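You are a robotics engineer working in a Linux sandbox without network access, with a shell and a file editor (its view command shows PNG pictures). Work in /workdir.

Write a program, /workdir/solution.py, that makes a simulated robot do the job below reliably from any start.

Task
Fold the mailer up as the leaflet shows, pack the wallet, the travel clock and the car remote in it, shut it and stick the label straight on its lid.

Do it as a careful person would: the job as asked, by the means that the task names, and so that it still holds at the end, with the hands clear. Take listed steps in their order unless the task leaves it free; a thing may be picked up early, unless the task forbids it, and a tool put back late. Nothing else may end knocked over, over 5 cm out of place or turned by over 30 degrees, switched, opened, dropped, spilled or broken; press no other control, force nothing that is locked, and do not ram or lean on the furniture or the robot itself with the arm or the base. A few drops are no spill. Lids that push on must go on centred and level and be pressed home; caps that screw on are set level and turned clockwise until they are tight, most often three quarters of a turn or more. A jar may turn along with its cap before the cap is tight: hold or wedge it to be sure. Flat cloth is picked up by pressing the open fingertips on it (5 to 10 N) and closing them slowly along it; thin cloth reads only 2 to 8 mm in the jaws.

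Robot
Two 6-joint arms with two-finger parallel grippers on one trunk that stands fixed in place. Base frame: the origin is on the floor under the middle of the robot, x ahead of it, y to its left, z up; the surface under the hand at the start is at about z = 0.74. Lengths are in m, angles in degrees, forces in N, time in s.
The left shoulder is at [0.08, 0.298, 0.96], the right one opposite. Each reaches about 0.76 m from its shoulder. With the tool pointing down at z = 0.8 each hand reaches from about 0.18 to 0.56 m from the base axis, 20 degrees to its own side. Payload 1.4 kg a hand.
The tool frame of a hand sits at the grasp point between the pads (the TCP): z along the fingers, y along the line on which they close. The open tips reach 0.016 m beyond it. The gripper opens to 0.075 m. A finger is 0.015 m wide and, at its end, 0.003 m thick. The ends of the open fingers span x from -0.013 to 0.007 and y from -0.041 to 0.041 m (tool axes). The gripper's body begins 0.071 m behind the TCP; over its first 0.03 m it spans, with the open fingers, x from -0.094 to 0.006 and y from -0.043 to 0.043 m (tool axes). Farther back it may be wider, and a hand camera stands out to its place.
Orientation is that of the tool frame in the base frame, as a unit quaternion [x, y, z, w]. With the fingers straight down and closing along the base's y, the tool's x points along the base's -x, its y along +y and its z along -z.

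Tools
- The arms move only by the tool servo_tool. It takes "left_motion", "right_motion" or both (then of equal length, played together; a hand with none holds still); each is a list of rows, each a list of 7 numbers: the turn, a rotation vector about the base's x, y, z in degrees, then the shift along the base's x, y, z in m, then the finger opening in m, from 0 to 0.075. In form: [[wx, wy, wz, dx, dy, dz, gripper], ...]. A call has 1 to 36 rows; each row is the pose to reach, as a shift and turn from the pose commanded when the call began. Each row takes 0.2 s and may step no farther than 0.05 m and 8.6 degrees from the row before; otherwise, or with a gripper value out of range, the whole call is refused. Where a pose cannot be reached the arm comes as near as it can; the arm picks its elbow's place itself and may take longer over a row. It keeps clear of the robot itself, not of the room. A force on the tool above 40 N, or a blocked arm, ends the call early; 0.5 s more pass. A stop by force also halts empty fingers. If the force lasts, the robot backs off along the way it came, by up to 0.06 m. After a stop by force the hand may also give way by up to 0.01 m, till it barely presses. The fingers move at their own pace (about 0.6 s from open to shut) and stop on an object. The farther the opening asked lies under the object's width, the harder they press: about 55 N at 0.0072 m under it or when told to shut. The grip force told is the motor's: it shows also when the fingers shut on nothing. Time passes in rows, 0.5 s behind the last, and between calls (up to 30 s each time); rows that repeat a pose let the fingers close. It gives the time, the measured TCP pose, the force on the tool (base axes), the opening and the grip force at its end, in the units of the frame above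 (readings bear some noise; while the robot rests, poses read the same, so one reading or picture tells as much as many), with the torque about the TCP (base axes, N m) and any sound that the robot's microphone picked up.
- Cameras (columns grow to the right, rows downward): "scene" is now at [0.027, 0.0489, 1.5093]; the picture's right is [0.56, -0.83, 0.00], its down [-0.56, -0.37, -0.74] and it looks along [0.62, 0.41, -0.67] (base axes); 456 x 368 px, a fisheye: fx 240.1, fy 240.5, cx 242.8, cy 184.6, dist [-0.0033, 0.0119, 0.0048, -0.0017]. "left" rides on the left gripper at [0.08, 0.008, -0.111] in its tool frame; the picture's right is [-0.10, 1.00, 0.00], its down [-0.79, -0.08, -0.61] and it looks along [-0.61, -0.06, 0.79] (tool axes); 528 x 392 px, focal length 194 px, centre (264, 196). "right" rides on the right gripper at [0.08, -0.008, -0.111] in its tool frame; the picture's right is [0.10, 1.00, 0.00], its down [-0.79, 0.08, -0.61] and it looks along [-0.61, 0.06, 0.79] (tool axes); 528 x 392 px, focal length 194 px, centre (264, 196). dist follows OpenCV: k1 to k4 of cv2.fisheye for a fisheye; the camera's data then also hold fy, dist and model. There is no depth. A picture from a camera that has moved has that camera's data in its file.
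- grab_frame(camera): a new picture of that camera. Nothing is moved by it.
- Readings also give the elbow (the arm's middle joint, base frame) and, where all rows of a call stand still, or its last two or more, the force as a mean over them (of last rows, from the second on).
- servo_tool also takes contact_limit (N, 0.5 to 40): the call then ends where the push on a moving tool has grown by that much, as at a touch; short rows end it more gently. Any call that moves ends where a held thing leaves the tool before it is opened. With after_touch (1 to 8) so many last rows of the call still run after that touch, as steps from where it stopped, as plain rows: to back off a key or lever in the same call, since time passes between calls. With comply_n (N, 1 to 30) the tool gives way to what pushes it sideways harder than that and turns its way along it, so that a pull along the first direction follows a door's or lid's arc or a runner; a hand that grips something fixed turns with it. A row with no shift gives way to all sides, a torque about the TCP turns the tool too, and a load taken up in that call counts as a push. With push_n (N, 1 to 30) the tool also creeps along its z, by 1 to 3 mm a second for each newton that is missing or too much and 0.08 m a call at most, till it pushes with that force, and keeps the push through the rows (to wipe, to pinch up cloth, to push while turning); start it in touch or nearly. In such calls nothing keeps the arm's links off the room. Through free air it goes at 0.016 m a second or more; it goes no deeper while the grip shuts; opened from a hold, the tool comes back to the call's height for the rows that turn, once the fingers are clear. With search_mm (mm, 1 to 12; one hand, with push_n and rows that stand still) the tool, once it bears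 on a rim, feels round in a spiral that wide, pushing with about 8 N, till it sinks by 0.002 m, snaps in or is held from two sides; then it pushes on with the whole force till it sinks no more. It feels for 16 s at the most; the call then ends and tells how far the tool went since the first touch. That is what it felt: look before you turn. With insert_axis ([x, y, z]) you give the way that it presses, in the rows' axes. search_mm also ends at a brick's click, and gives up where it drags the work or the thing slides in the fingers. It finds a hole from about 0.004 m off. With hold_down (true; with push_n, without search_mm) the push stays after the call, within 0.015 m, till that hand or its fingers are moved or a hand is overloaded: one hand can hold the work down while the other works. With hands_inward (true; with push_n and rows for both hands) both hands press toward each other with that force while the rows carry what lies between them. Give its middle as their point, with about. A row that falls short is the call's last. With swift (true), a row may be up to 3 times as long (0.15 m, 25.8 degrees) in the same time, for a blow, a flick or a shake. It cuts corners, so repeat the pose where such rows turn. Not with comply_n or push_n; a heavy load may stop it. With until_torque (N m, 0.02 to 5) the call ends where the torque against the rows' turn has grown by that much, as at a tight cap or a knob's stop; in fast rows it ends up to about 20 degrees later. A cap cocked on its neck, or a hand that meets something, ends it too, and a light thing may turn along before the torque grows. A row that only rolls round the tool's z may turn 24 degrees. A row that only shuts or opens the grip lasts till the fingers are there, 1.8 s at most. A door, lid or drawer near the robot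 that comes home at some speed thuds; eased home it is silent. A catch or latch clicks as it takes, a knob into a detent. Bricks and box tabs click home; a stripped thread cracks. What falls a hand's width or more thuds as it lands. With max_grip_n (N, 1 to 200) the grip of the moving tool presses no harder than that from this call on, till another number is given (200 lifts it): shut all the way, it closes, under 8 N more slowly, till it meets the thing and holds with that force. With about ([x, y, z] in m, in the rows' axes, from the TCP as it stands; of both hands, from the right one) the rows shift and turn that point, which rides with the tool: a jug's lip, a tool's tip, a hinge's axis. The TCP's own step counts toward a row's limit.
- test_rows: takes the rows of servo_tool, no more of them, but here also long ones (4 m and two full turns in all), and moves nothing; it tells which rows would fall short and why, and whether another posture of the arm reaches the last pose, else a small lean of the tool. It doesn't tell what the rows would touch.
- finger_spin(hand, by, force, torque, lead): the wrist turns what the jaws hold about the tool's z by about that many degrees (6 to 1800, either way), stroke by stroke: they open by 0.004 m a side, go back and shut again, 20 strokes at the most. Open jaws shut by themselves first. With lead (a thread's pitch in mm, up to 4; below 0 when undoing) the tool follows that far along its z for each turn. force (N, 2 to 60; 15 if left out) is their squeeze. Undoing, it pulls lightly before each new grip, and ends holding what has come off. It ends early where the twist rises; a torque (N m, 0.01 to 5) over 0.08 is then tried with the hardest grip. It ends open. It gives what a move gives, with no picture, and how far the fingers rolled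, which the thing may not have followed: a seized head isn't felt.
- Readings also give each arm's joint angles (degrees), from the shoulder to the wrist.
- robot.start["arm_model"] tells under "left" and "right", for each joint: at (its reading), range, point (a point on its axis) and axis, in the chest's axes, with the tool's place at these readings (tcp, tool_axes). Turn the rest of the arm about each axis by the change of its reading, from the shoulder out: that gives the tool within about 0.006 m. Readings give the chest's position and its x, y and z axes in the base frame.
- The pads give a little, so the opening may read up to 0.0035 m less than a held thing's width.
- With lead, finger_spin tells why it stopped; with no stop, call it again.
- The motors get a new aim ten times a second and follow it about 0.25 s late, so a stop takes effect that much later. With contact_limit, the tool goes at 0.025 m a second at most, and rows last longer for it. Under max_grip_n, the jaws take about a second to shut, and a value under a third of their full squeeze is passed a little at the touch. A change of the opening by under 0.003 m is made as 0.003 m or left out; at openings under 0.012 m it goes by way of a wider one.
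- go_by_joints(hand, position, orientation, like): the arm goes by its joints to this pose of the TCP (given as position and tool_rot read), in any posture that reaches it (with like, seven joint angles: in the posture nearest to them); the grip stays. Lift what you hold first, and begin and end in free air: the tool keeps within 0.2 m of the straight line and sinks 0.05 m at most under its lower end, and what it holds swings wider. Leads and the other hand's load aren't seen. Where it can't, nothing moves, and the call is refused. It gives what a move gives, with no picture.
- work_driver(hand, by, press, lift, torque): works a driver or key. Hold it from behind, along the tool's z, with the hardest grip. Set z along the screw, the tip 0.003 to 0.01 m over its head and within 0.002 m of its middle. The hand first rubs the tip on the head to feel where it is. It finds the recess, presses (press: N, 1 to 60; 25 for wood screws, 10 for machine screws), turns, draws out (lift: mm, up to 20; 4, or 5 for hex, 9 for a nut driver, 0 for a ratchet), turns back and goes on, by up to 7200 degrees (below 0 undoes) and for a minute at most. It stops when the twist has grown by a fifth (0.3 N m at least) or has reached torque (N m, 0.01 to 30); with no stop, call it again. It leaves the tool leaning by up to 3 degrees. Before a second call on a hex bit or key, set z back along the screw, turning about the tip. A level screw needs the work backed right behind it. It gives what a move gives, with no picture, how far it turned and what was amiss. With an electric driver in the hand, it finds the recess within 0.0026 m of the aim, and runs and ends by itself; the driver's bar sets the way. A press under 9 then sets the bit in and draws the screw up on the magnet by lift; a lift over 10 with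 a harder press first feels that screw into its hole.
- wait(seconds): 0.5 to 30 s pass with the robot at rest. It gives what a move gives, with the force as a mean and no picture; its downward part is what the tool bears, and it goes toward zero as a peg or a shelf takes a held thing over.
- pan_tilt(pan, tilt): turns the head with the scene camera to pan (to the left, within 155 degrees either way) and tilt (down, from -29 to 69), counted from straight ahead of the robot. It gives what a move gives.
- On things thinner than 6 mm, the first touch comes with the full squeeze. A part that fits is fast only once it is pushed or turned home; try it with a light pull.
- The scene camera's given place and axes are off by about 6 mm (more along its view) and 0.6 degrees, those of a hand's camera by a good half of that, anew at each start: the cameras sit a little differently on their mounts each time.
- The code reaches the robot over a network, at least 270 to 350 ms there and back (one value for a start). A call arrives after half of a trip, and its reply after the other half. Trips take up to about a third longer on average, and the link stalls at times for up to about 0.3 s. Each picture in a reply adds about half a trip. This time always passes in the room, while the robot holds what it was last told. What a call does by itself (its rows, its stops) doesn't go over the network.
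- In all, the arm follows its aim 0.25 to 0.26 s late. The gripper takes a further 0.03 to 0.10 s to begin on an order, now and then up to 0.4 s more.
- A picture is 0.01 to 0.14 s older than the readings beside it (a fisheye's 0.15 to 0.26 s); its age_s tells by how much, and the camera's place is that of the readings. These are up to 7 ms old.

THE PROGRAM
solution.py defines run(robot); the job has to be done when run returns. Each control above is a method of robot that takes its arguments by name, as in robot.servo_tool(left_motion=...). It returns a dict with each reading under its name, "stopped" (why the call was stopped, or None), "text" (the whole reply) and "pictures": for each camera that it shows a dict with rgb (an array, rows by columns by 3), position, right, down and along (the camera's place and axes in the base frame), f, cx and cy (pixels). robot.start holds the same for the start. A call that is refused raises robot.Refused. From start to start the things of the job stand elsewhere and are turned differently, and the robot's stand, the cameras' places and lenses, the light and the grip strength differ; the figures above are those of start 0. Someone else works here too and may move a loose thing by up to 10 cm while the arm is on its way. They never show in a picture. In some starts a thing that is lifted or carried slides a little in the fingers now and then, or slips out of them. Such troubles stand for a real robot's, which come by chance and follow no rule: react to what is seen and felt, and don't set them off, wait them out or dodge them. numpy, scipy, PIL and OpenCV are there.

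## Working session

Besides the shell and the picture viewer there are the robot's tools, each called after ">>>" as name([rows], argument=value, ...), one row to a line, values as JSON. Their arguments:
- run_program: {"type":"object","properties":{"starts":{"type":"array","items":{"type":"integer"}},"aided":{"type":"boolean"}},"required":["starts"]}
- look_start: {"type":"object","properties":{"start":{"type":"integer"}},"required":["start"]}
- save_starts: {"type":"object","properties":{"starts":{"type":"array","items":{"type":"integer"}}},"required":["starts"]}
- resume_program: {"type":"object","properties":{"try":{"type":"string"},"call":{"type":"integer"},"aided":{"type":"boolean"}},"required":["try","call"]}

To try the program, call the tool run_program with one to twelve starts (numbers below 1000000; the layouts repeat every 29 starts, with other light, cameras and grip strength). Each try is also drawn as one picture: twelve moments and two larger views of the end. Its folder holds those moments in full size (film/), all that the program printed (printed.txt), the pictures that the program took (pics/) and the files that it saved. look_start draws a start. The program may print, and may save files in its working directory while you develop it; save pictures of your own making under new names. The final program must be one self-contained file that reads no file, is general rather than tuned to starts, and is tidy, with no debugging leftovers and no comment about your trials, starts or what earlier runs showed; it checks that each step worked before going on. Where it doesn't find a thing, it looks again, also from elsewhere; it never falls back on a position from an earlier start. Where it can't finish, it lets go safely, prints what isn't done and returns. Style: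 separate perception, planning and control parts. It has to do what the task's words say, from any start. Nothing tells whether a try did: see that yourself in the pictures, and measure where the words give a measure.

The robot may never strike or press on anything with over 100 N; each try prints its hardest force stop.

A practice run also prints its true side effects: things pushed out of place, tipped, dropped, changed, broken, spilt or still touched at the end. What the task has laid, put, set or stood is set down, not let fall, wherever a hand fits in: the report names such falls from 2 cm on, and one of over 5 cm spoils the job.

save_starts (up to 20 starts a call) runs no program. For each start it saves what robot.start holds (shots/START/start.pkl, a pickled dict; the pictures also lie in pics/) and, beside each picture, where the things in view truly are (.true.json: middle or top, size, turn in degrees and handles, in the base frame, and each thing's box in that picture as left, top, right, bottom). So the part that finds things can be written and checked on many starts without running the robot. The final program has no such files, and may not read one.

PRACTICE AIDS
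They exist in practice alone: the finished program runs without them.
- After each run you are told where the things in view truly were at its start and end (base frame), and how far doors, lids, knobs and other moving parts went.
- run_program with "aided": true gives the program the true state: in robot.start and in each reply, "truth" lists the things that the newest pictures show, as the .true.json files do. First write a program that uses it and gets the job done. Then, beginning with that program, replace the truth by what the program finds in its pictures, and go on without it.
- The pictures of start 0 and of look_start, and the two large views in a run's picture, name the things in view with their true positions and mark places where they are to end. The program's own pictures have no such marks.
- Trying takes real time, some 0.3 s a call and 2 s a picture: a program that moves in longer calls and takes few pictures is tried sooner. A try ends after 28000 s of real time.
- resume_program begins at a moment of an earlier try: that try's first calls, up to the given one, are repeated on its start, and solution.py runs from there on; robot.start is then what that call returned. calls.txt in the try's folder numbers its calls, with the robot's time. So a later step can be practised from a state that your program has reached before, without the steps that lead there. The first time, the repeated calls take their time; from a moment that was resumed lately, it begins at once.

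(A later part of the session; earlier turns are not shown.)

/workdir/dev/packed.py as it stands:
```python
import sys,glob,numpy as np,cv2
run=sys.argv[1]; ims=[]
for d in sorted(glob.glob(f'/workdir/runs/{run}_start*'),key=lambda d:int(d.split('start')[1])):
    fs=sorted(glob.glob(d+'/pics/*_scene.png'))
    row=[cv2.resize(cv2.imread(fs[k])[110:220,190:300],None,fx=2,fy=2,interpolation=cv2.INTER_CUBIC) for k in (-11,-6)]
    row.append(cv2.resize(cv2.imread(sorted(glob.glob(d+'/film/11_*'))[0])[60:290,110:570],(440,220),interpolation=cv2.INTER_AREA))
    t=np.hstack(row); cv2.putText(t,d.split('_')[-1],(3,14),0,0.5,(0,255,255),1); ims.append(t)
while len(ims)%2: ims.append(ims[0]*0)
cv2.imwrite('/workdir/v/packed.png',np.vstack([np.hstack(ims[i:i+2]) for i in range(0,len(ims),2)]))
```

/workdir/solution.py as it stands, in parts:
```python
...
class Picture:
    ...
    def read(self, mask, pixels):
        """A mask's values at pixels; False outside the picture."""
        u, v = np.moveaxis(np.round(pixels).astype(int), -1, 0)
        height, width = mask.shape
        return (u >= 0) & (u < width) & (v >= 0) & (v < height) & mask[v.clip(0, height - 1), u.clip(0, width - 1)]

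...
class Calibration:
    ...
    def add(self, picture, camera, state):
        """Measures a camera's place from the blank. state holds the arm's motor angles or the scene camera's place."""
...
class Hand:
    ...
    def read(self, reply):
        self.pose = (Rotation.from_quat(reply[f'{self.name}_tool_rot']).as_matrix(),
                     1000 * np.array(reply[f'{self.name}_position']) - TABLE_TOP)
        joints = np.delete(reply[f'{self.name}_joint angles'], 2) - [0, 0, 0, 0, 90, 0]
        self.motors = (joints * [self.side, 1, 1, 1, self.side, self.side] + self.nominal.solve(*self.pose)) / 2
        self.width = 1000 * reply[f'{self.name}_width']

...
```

View /workdir/v/packed.png

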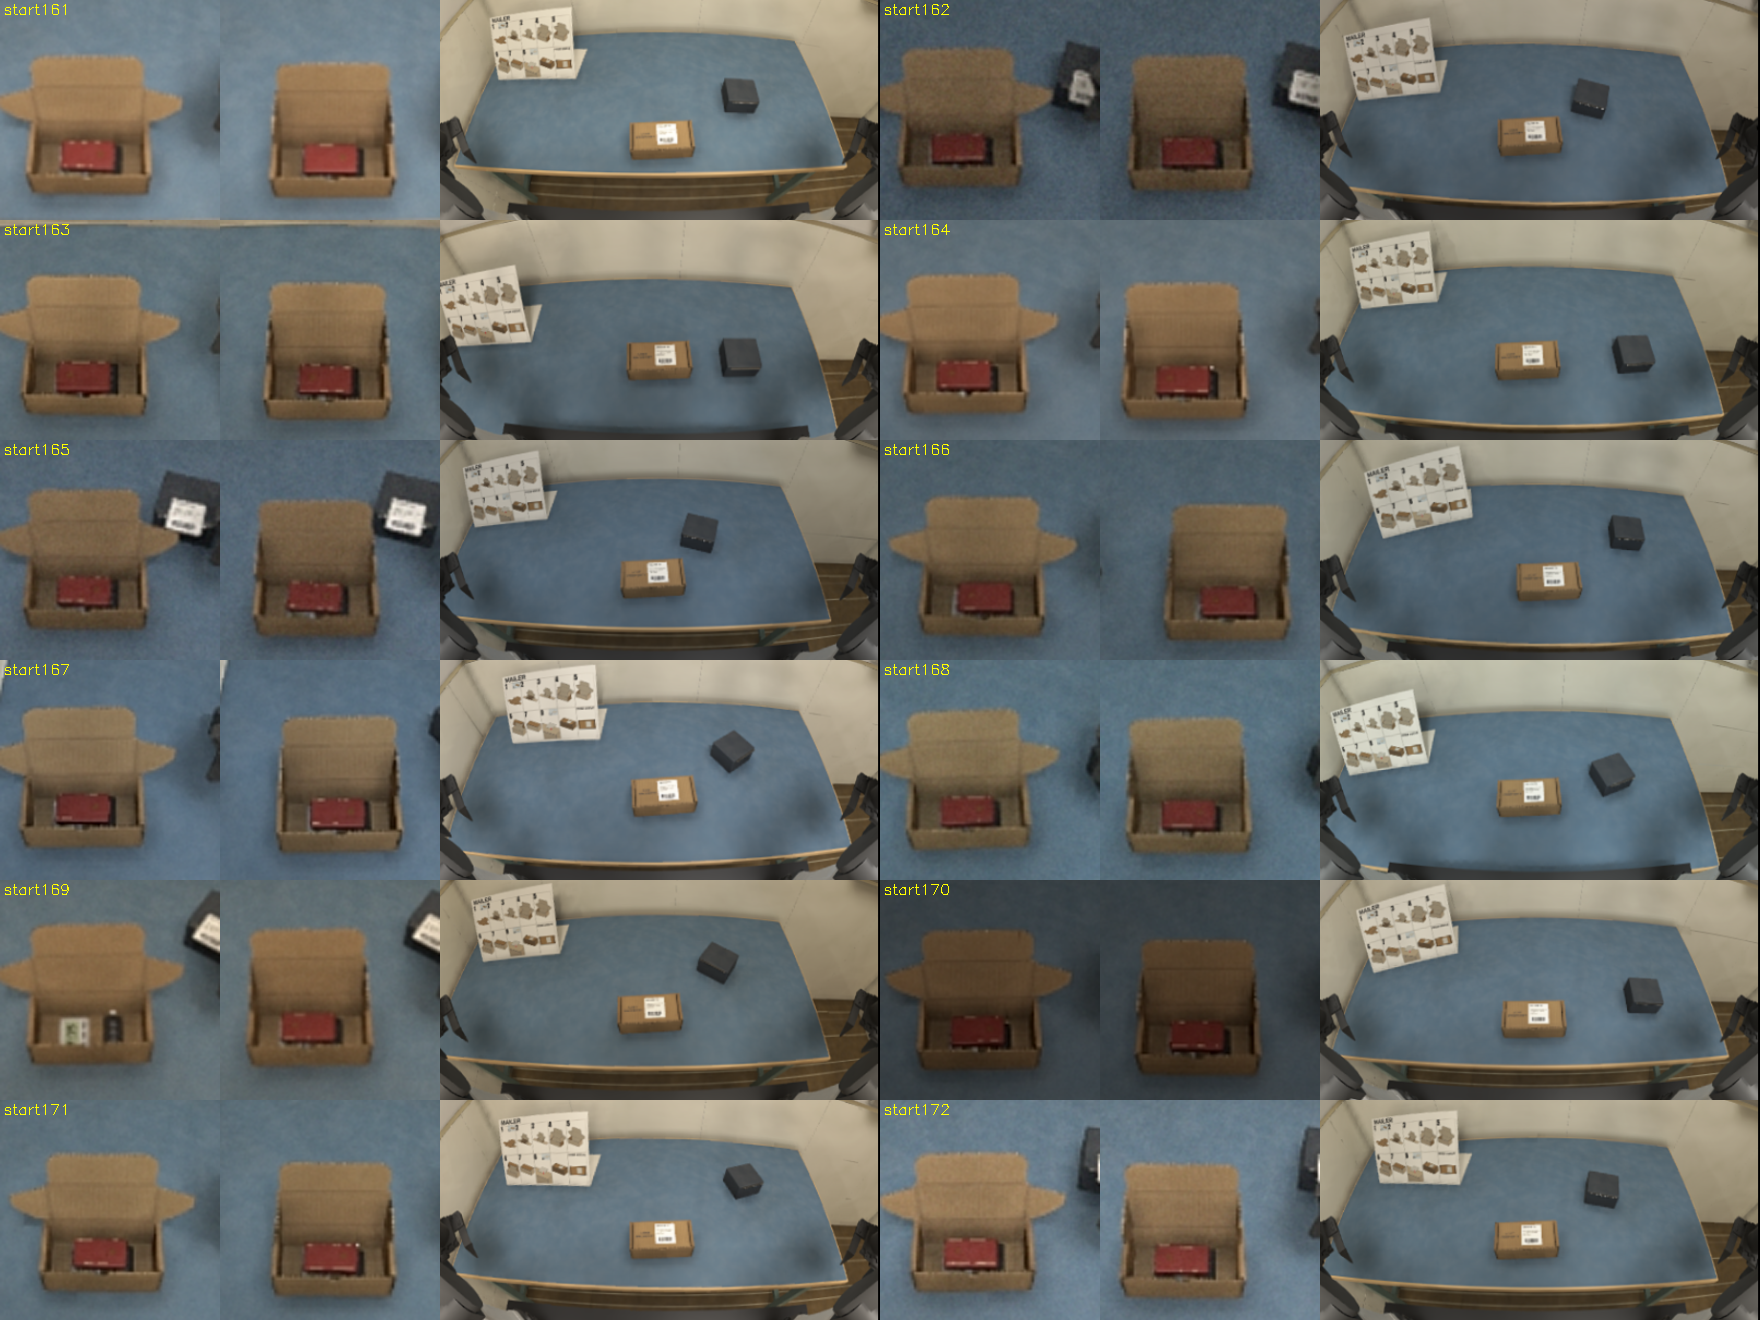

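View /workdir/v/ends.png

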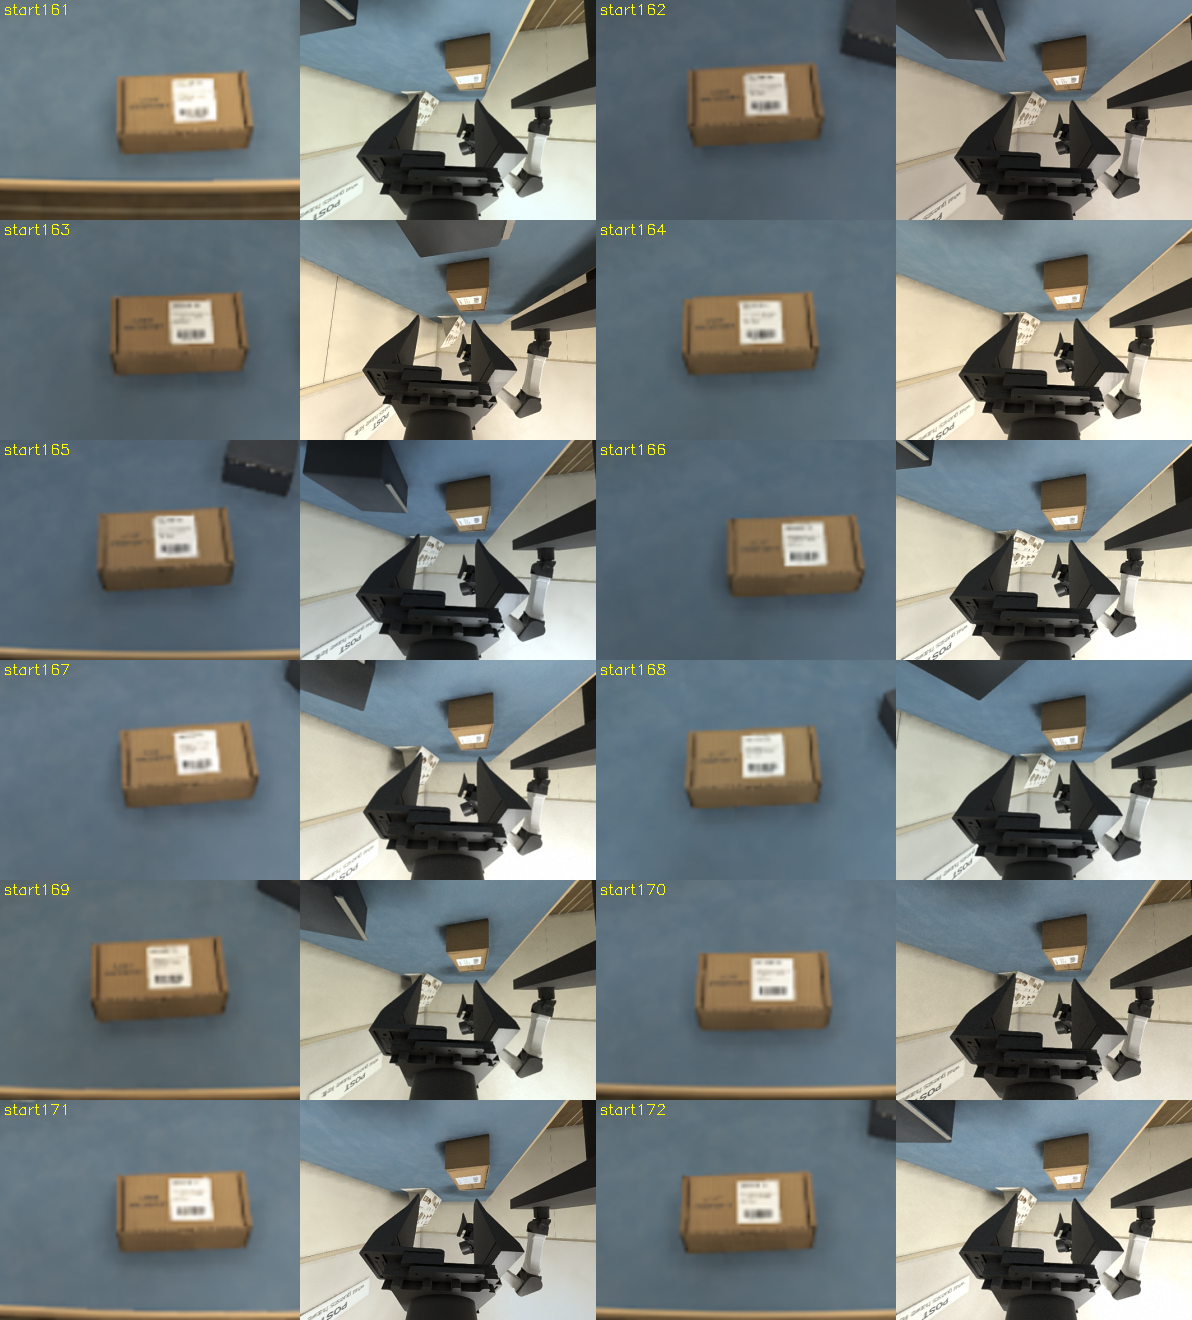

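```bash
cd /workdir; python - <<'E'
import ast,re,collections
src=open('solution.py').read(); t=ast.parse(src)
words=collections.Counter(re.findall(r'[A-Za-z_]\w*',src))
names=set()
for n in ast.walk(t):
    if isinstance(n,(ast.FunctionDef,ast.ClassDef)): names.add(n.name)
    if isinstance(n,ast.Name) and isinstance(n.ctx,ast.Store): names.add(n.id)
    if isinstance(n,ast.alias): names.add((n.asname or n.name).split('.')[0])
    if isinstance(n,ast.arg): names.add(n.arg)
print('used once:',sorted(n for n in names if words[n]==1))
print([l for l in src.splitlines() if l.startswith(('import','from'))])
E
grep -n "print(" solution.py; sed -n 1,28p solution.py; grep -n "^# " solution.py | head -40; sed -n '/^def run/,$p' solution.py
```

```text
used once: ['run']
['import contextlib', 'import copy', 'import itertools', 'import re', 'from collections import namedtuple', 'from functools import partial', 'import cv2', 'import numpy as np', 'from scipy.ndimage import map_coordinates', 'from scipy.sparse.csgraph import dijkstra', 'from scipy.spatial.distance import cdist', 'from scipy.spatial.transform import Rotation']
2031:            print(f'Interrupted: {trouble}.')
2462:        print(f'The mailer is packed and shut. Its label lies within {np.ceil(abs(skew)):.0f} degrees of straight.')
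2488:        print(f'Giving up: {trouble}. Not done: {", ".join(title for title, _ in steps)}.')
2493:        print(f'The hands are not parked: {trouble}.')
"""Folds the mailer, packs the wallet, the clock and the remote in it, shuts it and sticks the label on its lid.

Lengths are in mm, angles in degrees and forces in N. The world frame is the base frame raised to the table top, and
a pose on the table is (x, y, yaw). The mailer's own frame lies under the middle of its base, with x along its length
to the right and y toward the lid.

The parts of this file: models, perception, planning, control and the job itself.
"""
import contextlib
import copy
import itertools
import re
from collections import namedtuple
from functools import partial

import cv2
import numpy as np
from scipy.ndimage import map_coordinates
from scipy.sparse.csgraph import dijkstra
from scipy.spatial.distance import cdist
from scipy.spatial.transform import Rotation

X, Y, Z = 0, 1, 2
RIGHT, LEFT = 1, -1
SIDES = (RIGHT, LEFT)
NAME = {RIGHT: 'right', LEFT: 'left'}
TABLE_TOP = np.array([0., 0., 740.])

34:# ======================================================================================================================
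35:# Models
36:# ======================================================================================================================
348:# ======================================================================================================================
349:# Perception
350:# ======================================================================================================================
575:# How a thing looks: the layer of its colour, those on the two sides of its outline and the turn that it survives.
845:# ======================================================================================================================
846:# Planning
847:# ======================================================================================================================
932:# ---- Room and routes -------------------------------------------------------------------------------------------------
1007:# ---- Manoeuvres ------------------------------------------------------------------------------------------------------
1008:# Each is a list of waypoints in the mailer's frame, written for the right hand. It begins in free air. A hold ends
1009:# holding and is left by running it backward; the others end in free air.
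1345:# ---- The items and the label -----------------------------------------------------------------------------------------
1347:# Where each item lies in the box, and the leads of the fingers with which it can be put there.
1409:# The leans and yaws with which the right hand can pinch the label, the best first.
1449:# ---- Where the work is done ------------------------------------------------------------------------------------------
1689:# ======================================================================================================================
1690:# Control
1691:# ======================================================================================================================
1940:# ======================================================================================================================
1941:# The job
1942:# ======================================================================================================================
def run(robot):
    job = Job(robot)
    steps = job.steps()
    try:
        while steps:
            job.insist(steps[0][1])
            del steps[0]
    except Exception as trouble:            # whatever it is, the hands have to let go
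        print(f'Giving up: {trouble}. Not done: {", ".join(title for title, _ in steps)}.')
    try:
        job.back_off()
        job.park()
    except (Trouble, robot.Refused) as trouble:
        print(f'The hands are not parked: {trouble}.')
```

>>> run_program(starts=[173,174,175,176,189])

```text
start 173: the program ran to its end; ended at 1493 s after 510 calls; force stops 0; side effects: none; picture: runs/140_start173/film.png
truly, at the start (base frame, m): mailer middle [0.339, 0.063, 0.741], turned -127.0 degrees; wallet middle [0.56, 0.194, 0.748], turned -97.0 degrees; mailer inside top [0.342, 0.061, 0.743], turned -127.0 degrees; travel clock middle [0.407, 0.375, 0.748], turned 45.0 degrees; car remote middle [0.401, -0.26, 0.748], turned -104.0 degrees; label middle [0.542, -0.422, 0.815], turned -120.0 degrees; mailer front wall middle [0.271, 0.113, 0.741], turned to 0.0 degrees (shut 90.0, open 0.0); mailer right front ear middle [0.203, 0.019, 0.741], turned to -0.0 degrees (shut 90.0, open 0.0); mailer left front ear middle [0.342, 0.206, 0.741], turned to -0.0 degrees (shut 90.0, open 0.0); mailer right outer wall middle [0.259, -0.044, 0.741], turned to -0.0 degrees (shut 90.0, open 0.0); mailer right wall top middle [0.236, -0.075, 0.741], turned to -0.0 degrees (shut 90.0, open 0.0); mailer left outer wall middle [0.419, 0.171, 0.741], turned to -0.0 degrees (shut 90.0, open 0.0); mailer back wall middle [0.407, 0.013, 0.741], turned to -0.0 degrees (shut 90.0, open 0.0); mailer right back ear middle [0.336, -0.08, 0.741], turned to 0.0 degrees (shut 90.0, open 0.0); mailer right inner wall middle [0.213, -0.106, 0.741], turned to -0.0 degrees (shut 90.0, open 0.0); mailer left wall top middle [0.442, 0.202, 0.741], turned to -0.0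 degrees (shut 90.0, open 0.0)
truly, at the end (base frame, m): label middle [0.42, -0.003, 0.812], turned -86.0 degrees
truly, parts that move: mailer front wall turns from 90 (shut) to 0 (open) degrees: 0 at the start, 0 to 143.1 on the way, 89.3 at the end; mailer right front ear turns from 90 (shut) to 0 (open) degrees: -0 at the start, -13.9 to 154 on the way, 89.4 at the end; mailer left front ear turns from 90 (shut) to 0 (open) degrees: -0 at the start, -13.9 to 161.8 on the way, 89.4 at the end; mailer right outer wall turns from 90 (shut) to 0 (open) degrees: -0 at the start, -0.2 to 90.3 on the way, 89.6 at the end; mailer right wall top turns from 90 (shut) to 0 (open) degrees: -0 at the start, -0.6 to 90.5 on the way, 89.9 at the end; mailer left outer wall turns from 90 (shut) to 0 (open) degrees: -0 at the start, -0.2 to 90.4 on the way, 89.6 at the end; mailer back wall turns from 90 (shut) to 0 (open) degrees: -0 at the start, -0 to 91.1 on the way, 91.1 at the end; mailer right back ear turns from 90 (shut) to 0 (open) degrees: 0 at the start, -5.2 to 156 on the way, 89.4 at the end
The mailer is packed and shut. Its label lies within 1 degrees of straight.

start 174: the program ran to its end; ended at 1616 s after 537 calls; force stops 0; side effects: none; picture: runs/140_start174/film.png
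truly, at the start (base frame, m): mailer middle [0.415, 0.146, 0.741], turned 22.0 degrees; wallet middle [0.37, 0.535, 0.748], turned -57.0 degrees; mailer inside top [0.414, 0.15, 0.743], turned 22.0 degrees; travel clock middle [0.541, 0.518, 0.748], turned -55.0 degrees; car remote middle [0.407, -0.11, 0.748], turned 50.0 degrees; label middle [0.441, -0.235, 0.815], turned -90.0 degrees; label feeder middle [0.489, -0.235, 0.777], turned -90.0 degrees; mailer tuck flap middle [0.324, 0.375, 0.741], turned to -0.0 degrees (shut 90.0, open 0.0); mailer left lid wing middle [0.249, 0.259, 0.741], turned to 0.0 degrees (shut 90.0, open 0.0); mailer lid middle [0.353, 0.302, 0.741], turned to -0.0 degrees (shut 90.0, open 0.0); mailer right lid wing middle [0.459, 0.342, 0.741], turned to 0.0 degrees (shut 90.0, open 0.0); mailer left back ear middle [0.276, 0.18, 0.741], turned to 0.0 degrees (shut 90.0, open 0.0); mailer back wall middle [0.384, 0.225, 0.741], turned to -0.0 degrees (shut 90.0, open 0.0)
truly, at the end (base frame, m): label middle [0.418, 0.012, 0.812], turned -87.0 degrees
truly, parts that move: mailer tuck flap turns from 90 (shut) to 0 (open) degrees: -0 at the start, -1 to 145.1 on the way, 88.3 at the end; mailer left lid wing turns from 90 (shut) to 0 (open) degrees: 0 at the start, -0.9 to 157.2 on the way, 89.2 at the end; mailer lid turns from 90 (shut) to 0 (open) degrees: -0 at the start, -1.4 to 91.5 on the way, 91.5 at the end; mailer right lid wing turns from 90 (shut) to 0 (open) degrees: 0 at the start, 0 to 157.8 on the way, 89.2 at the end; mailer left back ear turns from 90 (shut) to 0 (open) degrees: 0 at the start, -1.3 to 145.3 on the way, 89.4 at the end; mailer back wall turns from 90 (shut) to 0 (open) degrees: -0 at the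 start, -0 to 92.3 on the way, 91.1 at the end; mailer left front ear turns from 90 (shut) to 0 (open) degrees: -0 at the start, -12 to 160.4 on the way, 89.4 at the end; mailer left outer wall turns from 90 (shut) to 0 (open) degrees: -0 at the start, -1 to 90.4 on the way, 89.6 at the end
The mailer is packed and shut. Its label lies within 2 degrees of straight.

start 175: the program ran to its end; ended at 1485 s after 518 calls; force stops 0; side effects: none; picture: runs/140_start175/film.png
truly, at the start (base frame, m): mailer middle [0.449, 0.007, 0.741], turned -132.0 degrees; wallet middle [0.358, 0.34, 0.748], turned 89.0 degrees; mailer inside top [0.452, 0.005, 0.743], turned -132.0 degrees; travel clock middle [0.296, 0.175, 0.748], turned 55.0 degrees; car remote middle [0.411, -0.285, 0.748], turned 38.0 degrees; label middle [0.351, -0.435, 0.815], turned -96.0 degrees; mailer front wall middle [0.386, 0.063, 0.741], turned to 0.0 degrees (shut 90.0, open 0.0); mailer right front ear middle [0.31, -0.025, 0.741], turned to -0.0 degrees (shut 90.0, open 0.0); mailer right inner wall middle [0.309, -0.15, 0.741], turned to -0.0 degrees (shut 90.0, open 0.0); mailer right wall top middle [0.334, -0.122, 0.741], turned to -0.0 degrees (shut 90.0, open 0.0); mailer left front ear middle [0.464, 0.15, 0.741], turned to -0.0 degrees (shut 90.0, open 0.0); mailer right outer wall middle [0.36, -0.093, 0.741], turned to -0.0 degrees (shut 90.0, open 0.0); mailer right back ear middle [0.434, -0.135, 0.741], turned to 0.0 degrees (shut 90.0, open 0.0); mailer left outer wall middle [0.538, 0.108, 0.741], turned to -0.0 degrees (shut 90.0, open 0.0); mailer back wall middle [0.512, -0.049, 0.741], turned to -0.0 degrees (shut 90.0, open 0.0); mailer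 right lid wing middle [0.498, -0.188, 0.741], turned to 0.0 degrees (shut 90.0, open 0.0)
truly, at the end (base frame, m): label middle [0.417, 0.0, 0.812], turned -86.0 degrees; label feeder middle [0.398, -0.44, 0.777], turned -96.0 degrees
truly, parts that move: mailer front wall turns from 90 (shut) to 0 (open) degrees: 0 at the start, 0 to 143.7 on the way, 89.3 at the end; mailer right front ear turns from 90 (shut) to 0 (open) degrees: -0 at the start, -15 to 153.9 on the way, 89.4 at the end; mailer right inner wall turns from 90 (shut) to 0 (open) degrees: -0 at the start, -0 to 124.7 on the way, 89.7 at the end; mailer right wall top turns from 90 (shut) to 0 (open) degrees: -0 at the start, -0.6 to 90.1 on the way, 89.7 at the end; mailer left front ear turns from 90 (shut) to 0 (open) degrees: -0 at the start, -15 to 136.9 on the way, 89.4 at the end; mailer right outer wall turns from 90 (shut) to 0 (open) degrees: -0 at the start, -0.2 to 90.3 on the way, 89.6 at the end; mailer right back ear turns from 90 (shut) to 0 (open) degrees: 0 at the start, -5.2 to 155.3 on the way, 89.4 at the end; mailer left outer wall turns from 90 (shut) to 0 (open) degrees: -0 at the start, -1 to 90.4 on the way, 89.6 at the end
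The mailer is packed and shut. Its label lies within 1 degrees of straight.

start 176: the program ran to its end; ended at 1439 s after 495 calls; force stops 0; side effects: none; picture: runs/140_start176/film.png
truly, at the start (base frame, m): mailer middle [0.375, -0.074, 0.741], turned -39.0 degrees; wallet middle [0.307, 0.388, 0.748], turned -1.0 degrees; mailer inside top [0.378, -0.071, 0.743], turned -39.0 degrees; travel clock middle [0.523, 0.28, 0.748], turned 6.0 degrees; car remote middle [0.256, -0.52, 0.748], turned 117.0 degrees; label middle [0.463, -0.438, 0.815], turned -96.0 degrees; mailer left back ear middle [0.338, 0.064, 0.741], turned to 0.0 degrees (shut 90.0, open 0.0); mailer left outer wall middle [0.272, 0.011, 0.741], turned to -0.0 degrees (shut 90.0, open 0.0); mailer left lid wing middle [0.394, 0.126, 0.741], turned to 0.0 degrees (shut 90.0, open 0.0); mailer left wall top middle [0.242, 0.036, 0.741], turned to -0.0 degrees (shut 90.0, open 0.0); mailer left inner wall middle [0.213, 0.06, 0.741], turned to -0.0 degrees (shut 90.0, open 0.0); mailer back wall middle [0.429, -0.008, 0.741], turned to -0.0 degrees (shut 90.0, open 0.0); mailer front wall middle [0.322, -0.139, 0.741], turned to 0.0 degrees (shut 90.0, open 0.0); mailer lid middle [0.482, 0.055, 0.741], turned to -0.0 degrees (shut 90.0, open 0.0); mailer left front ear middle [0.233, -0.064, 0.741], turned to -0.0 degrees (shut 90.0, open 0.0); mailer right front ear middle [0.412, -0.212, 0.741], turned to -0.0 degrees (shut 90.0, open 0.0)
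truly, at the end (base frame, m): label middle [0.421, -0.006, 0.812], turned -89.0 degrees; label feeder middle [0.51, -0.442, 0.777], turned -96.0 degrees
truly, parts that move: mailer left back ear turns from 90 (shut) to 0 (open) degrees: 0 at the start, -1.3 to 151.1 on the way, 89.4 at the end; mailer left outer wall turns from 90 (shut) to 0 (open) degrees: -0 at the start, -0 to 90.4 on the way, 89.6 at the end; mailer left lid wing turns from 90 (shut) to 0 (open) degrees: 0 at the start, -2.9 to 156.1 on the way, 89.2 at the end; mailer left wall top turns from 90 (shut) to 0 (open) degrees: -0 at the start, -0 to 89.1 on the way, 88.9 at the end; mailer left inner wall turns from 90 (shut) to 0 (open) degrees: -0 at the start, -0 to 127.7 on the way, 90.5 at the end; mailer back wall turns from 90 (shut) to 0 (open) degrees: -0 at the start, -0 to 91.1 on the way, 91.1 at the end; mailer front wall turns from 90 (shut) to 0 (open) degrees: 0 at the start, 0 to 143.9 on the way, 89.3 at the end; mailer lid turns from 90 (shut) to 0 (open) degrees: -0 at the start, -1.9 to 91.5 on the way, 91.4 at the end
The mailer is packed and shut. Its label lies within 2 degrees of straight.

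start 189: the program ran to its end; ended at 1523 s after 518 calls; force stops 0; side effects: none; picture: runs/140_start189/film.png
truly, at the start (base frame, m): mailer middle [0.346, 0.007, 0.741], turned -93.0 degrees; wallet middle [0.241, 0.212, 0.748], turned -102.0 degrees; mailer inside top [0.35, 0.007, 0.743], turned -93.0 degrees; travel clock middle [0.315, 0.443, 0.748], turned -124.0 degrees; car remote middle [0.22, -0.339, 0.748], turned 77.0 degrees; label middle [0.51, -0.266, 0.815], turned -85.0 degrees; mailer right wall top middle [0.338, -0.166, 0.741], turned to -0.0 degrees (shut 90.0, open 0.0); mailer right outer wall middle [0.34, -0.127, 0.741], turned to -0.0 degrees (shut 90.0, open 0.0); mailer left front ear middle [0.269, 0.127, 0.741], turned to -0.0 degrees (shut 90.0, open 0.0); mailer right inner wall middle [0.336, -0.204, 0.741], turned to -0.0 degrees (shut 90.0, open 0.0); mailer right front ear middle [0.258, -0.105, 0.741], turned to -0.0 degrees (shut 90.0, open 0.0); mailer left wall top middle [0.355, 0.179, 0.741], turned to -0.0 degrees (shut 90.0, open 0.0); mailer left outer wall middle [0.353, 0.141, 0.741], turned to -0.0 degrees (shut 90.0, open 0.0); mailer left inner wall middle [0.357, 0.217, 0.741], turned to -0.0 degrees (shut 90.0, open 0.0); mailer right back ear middle [0.423, -0.114, 0.741], turned to 0.0 degrees (shut 90.0, open 0.0); mailer left back ear middle [0.435, 0.119, 0.741], turned to 0.0 degrees (shut 90.0, open 0.0)
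truly, at the end (base frame, m): label middle [0.423, 0.012, 0.812], turned -87.0 degrees
truly, parts that move: mailer right wall top turns from 90 (shut) to 0 (open) degrees: -0 at the start, -0.5 to 90.3 on the way, 89.9 at the end; mailer right outer wall turns from 90 (shut) to 0 (open) degrees: -0 at the start, -0.7 to 90.4 on the way, 89.6 at the end; mailer left front ear turns from 90 (shut) to 0 (open) degrees: -0 at the start, -15.3 to 137.2 on the way, 89.4 at the end; mailer right inner wall turns from 90 (shut) to 0 (open) degrees: -0 at the start, -0 to 129.2 on the way, 89.5 at the end; mailer right front ear turns from 90 (shut) to 0 (open) degrees: -0 at the start, -15.3 to 155.6 on the way, 89.4 at the end; mailer left wall top turns from 90 (shut) to 0 (open) degrees: -0 at the start, -0 to 90.2 on the way, 89.9 at the end; mailer left outer wall turns from 90 (shut) to 0 (open) degrees: -0 at the start, -1.6 to 90.4 on the way, 89.6 at the end; mailer left inner wall turns from 90 (shut) to 0 (open) degrees: -0 at the start, -0 to 132.7 on the way, 89.5 at the end
The mailer is packed and shut. Its label lies within 2 degrees of straight.
```

```bash
cd /workdir; python dev/packed.py 140; cmp solution.py final_v138.py && echo same; for d in 138_start150 138_start153 139_start170; do ls runs/$d/pics/*_scene.png | xargs -n1 basename | cut -c1-3 | tr '\n' ' '; echo; done
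```

```text
same
000 008 009 010 013 016 019 022 026 029 032 035 041 044 047 050 053 057 060 063 067 068 069 070 078 084 088 102 115 120 123 140 157 168 179 192 197 202 205 214 219 224 236 241 247 258 265 284 289 292 301 313 324 333 351 360 365 370 371 381 384 387 396 399 402 413 416 419 420 430 433 436 445 448 451 460 463 470 475 490 505 522 538 541 555 558 
000 008 009 010 013 016 019 023 026 029 033 036 042 045 048 052 056 059 062 065 069 070 071 072 073 083 092 098 106 112 119 124 131 136 139 152 164 169 172 190 206 216 229 234 239 242 251 256 261 272 277 283 294 301 320 325 328 337 349 361 370 390 399 404 409 421 424 427 436 439 442 451 454 457 467 470 477 482 496 511 528 544 547 561 564 
000 008 009 010 013 016 019 023 026 029 032 035 041 044 047 050 054 057 060 063 066 067 068 069 070 086 087 097 106 112 120 125 128 141 154 159 162 180 197 208 218 231 236 241 244 253 258 263 274 279 285 296 303 326 331 334 343 355 366 375 393 402 407 412 422 425 428 437 440 443 452 455 462 467 481 496 513 529 532 546 549 
```

View /workdir/v/packed.png

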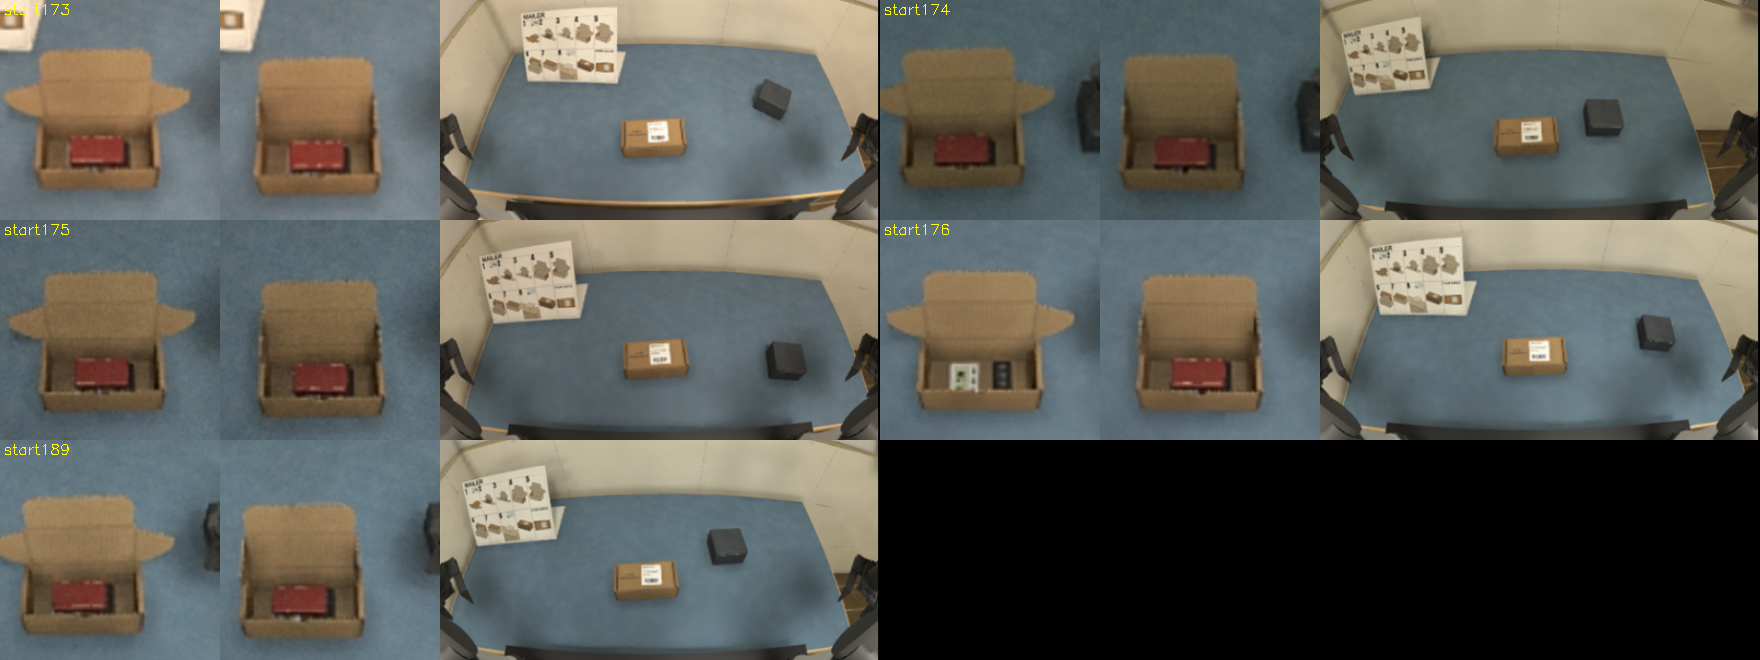

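```bash
cd /workdir; cat > dev/slips.py <<'E'
import glob,numpy as np,cv2
rows=[]
for d,ns in (('138_start150',[68,78,84,88,102,115, 396,399,402,413,416,419, 420,430,433,436,445,448]),('138_start153',[70,83,92,98,106,112, 119,124,131,136,139,152, 421,427,436,439,451,454]),('139_start170',[67,86,87,97,106,112, 120,125,128,141,154,159, 422,425,428,437,440,452])):
    ims=[]
    for n in ns:
        im=cv2.resize(cv2.imread(f'runs/{d}/pics/{n:03d}_scene.png')[80:240,70:410],(300,141),interpolation=cv2.INTER_AREA); cv2.putText(im,f'{d[-3:]}:{n}',(3,14),0,0.5,(0,255,255),1); ims.append(im)
    rows+=[np.hstack(ims[i:i+6]) for i in range(0,18,6)]
cv2.imwrite('v/slips.png',np.vstack(rows))
E
python dev/slips.py
```

```text
(no output)
```

View /workdir/v/slips.png

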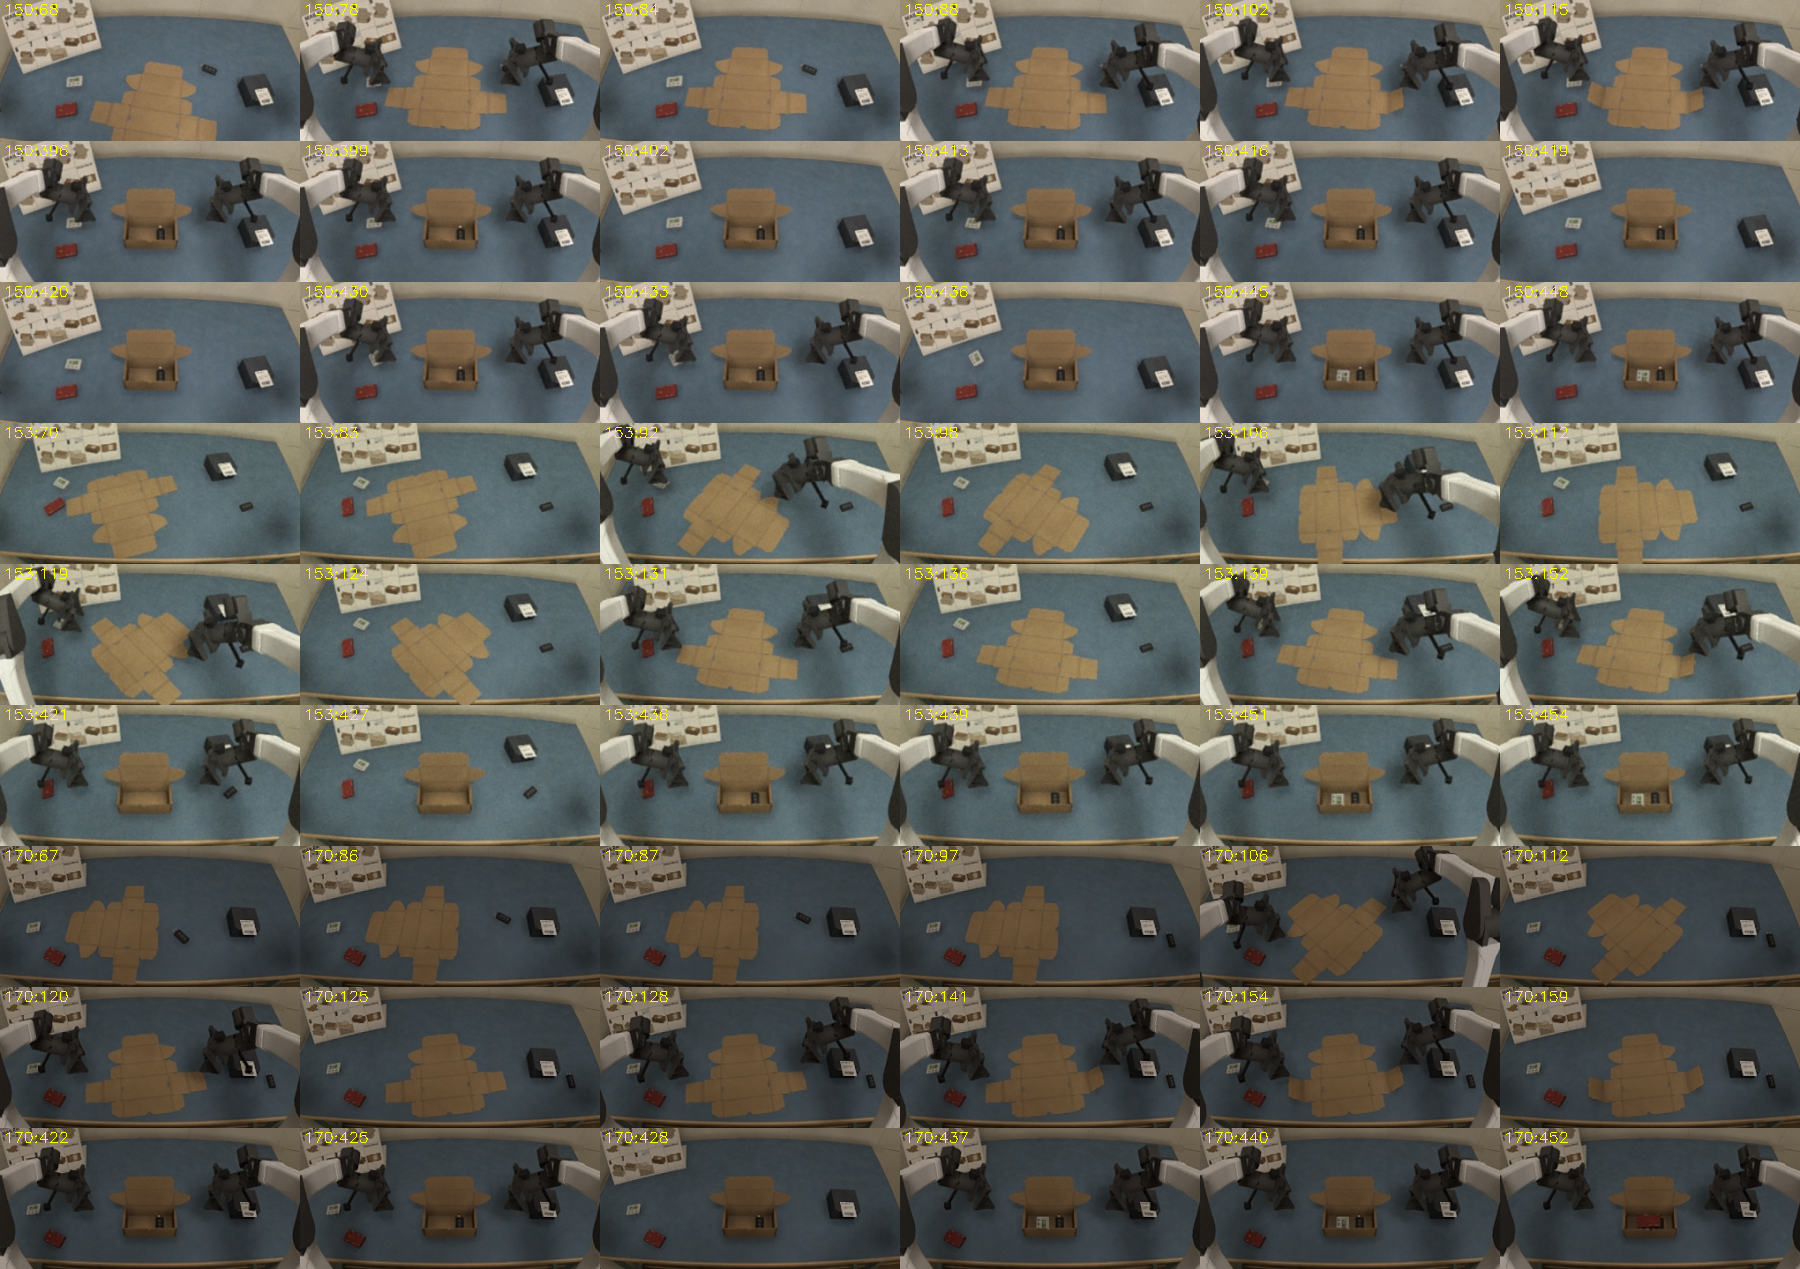

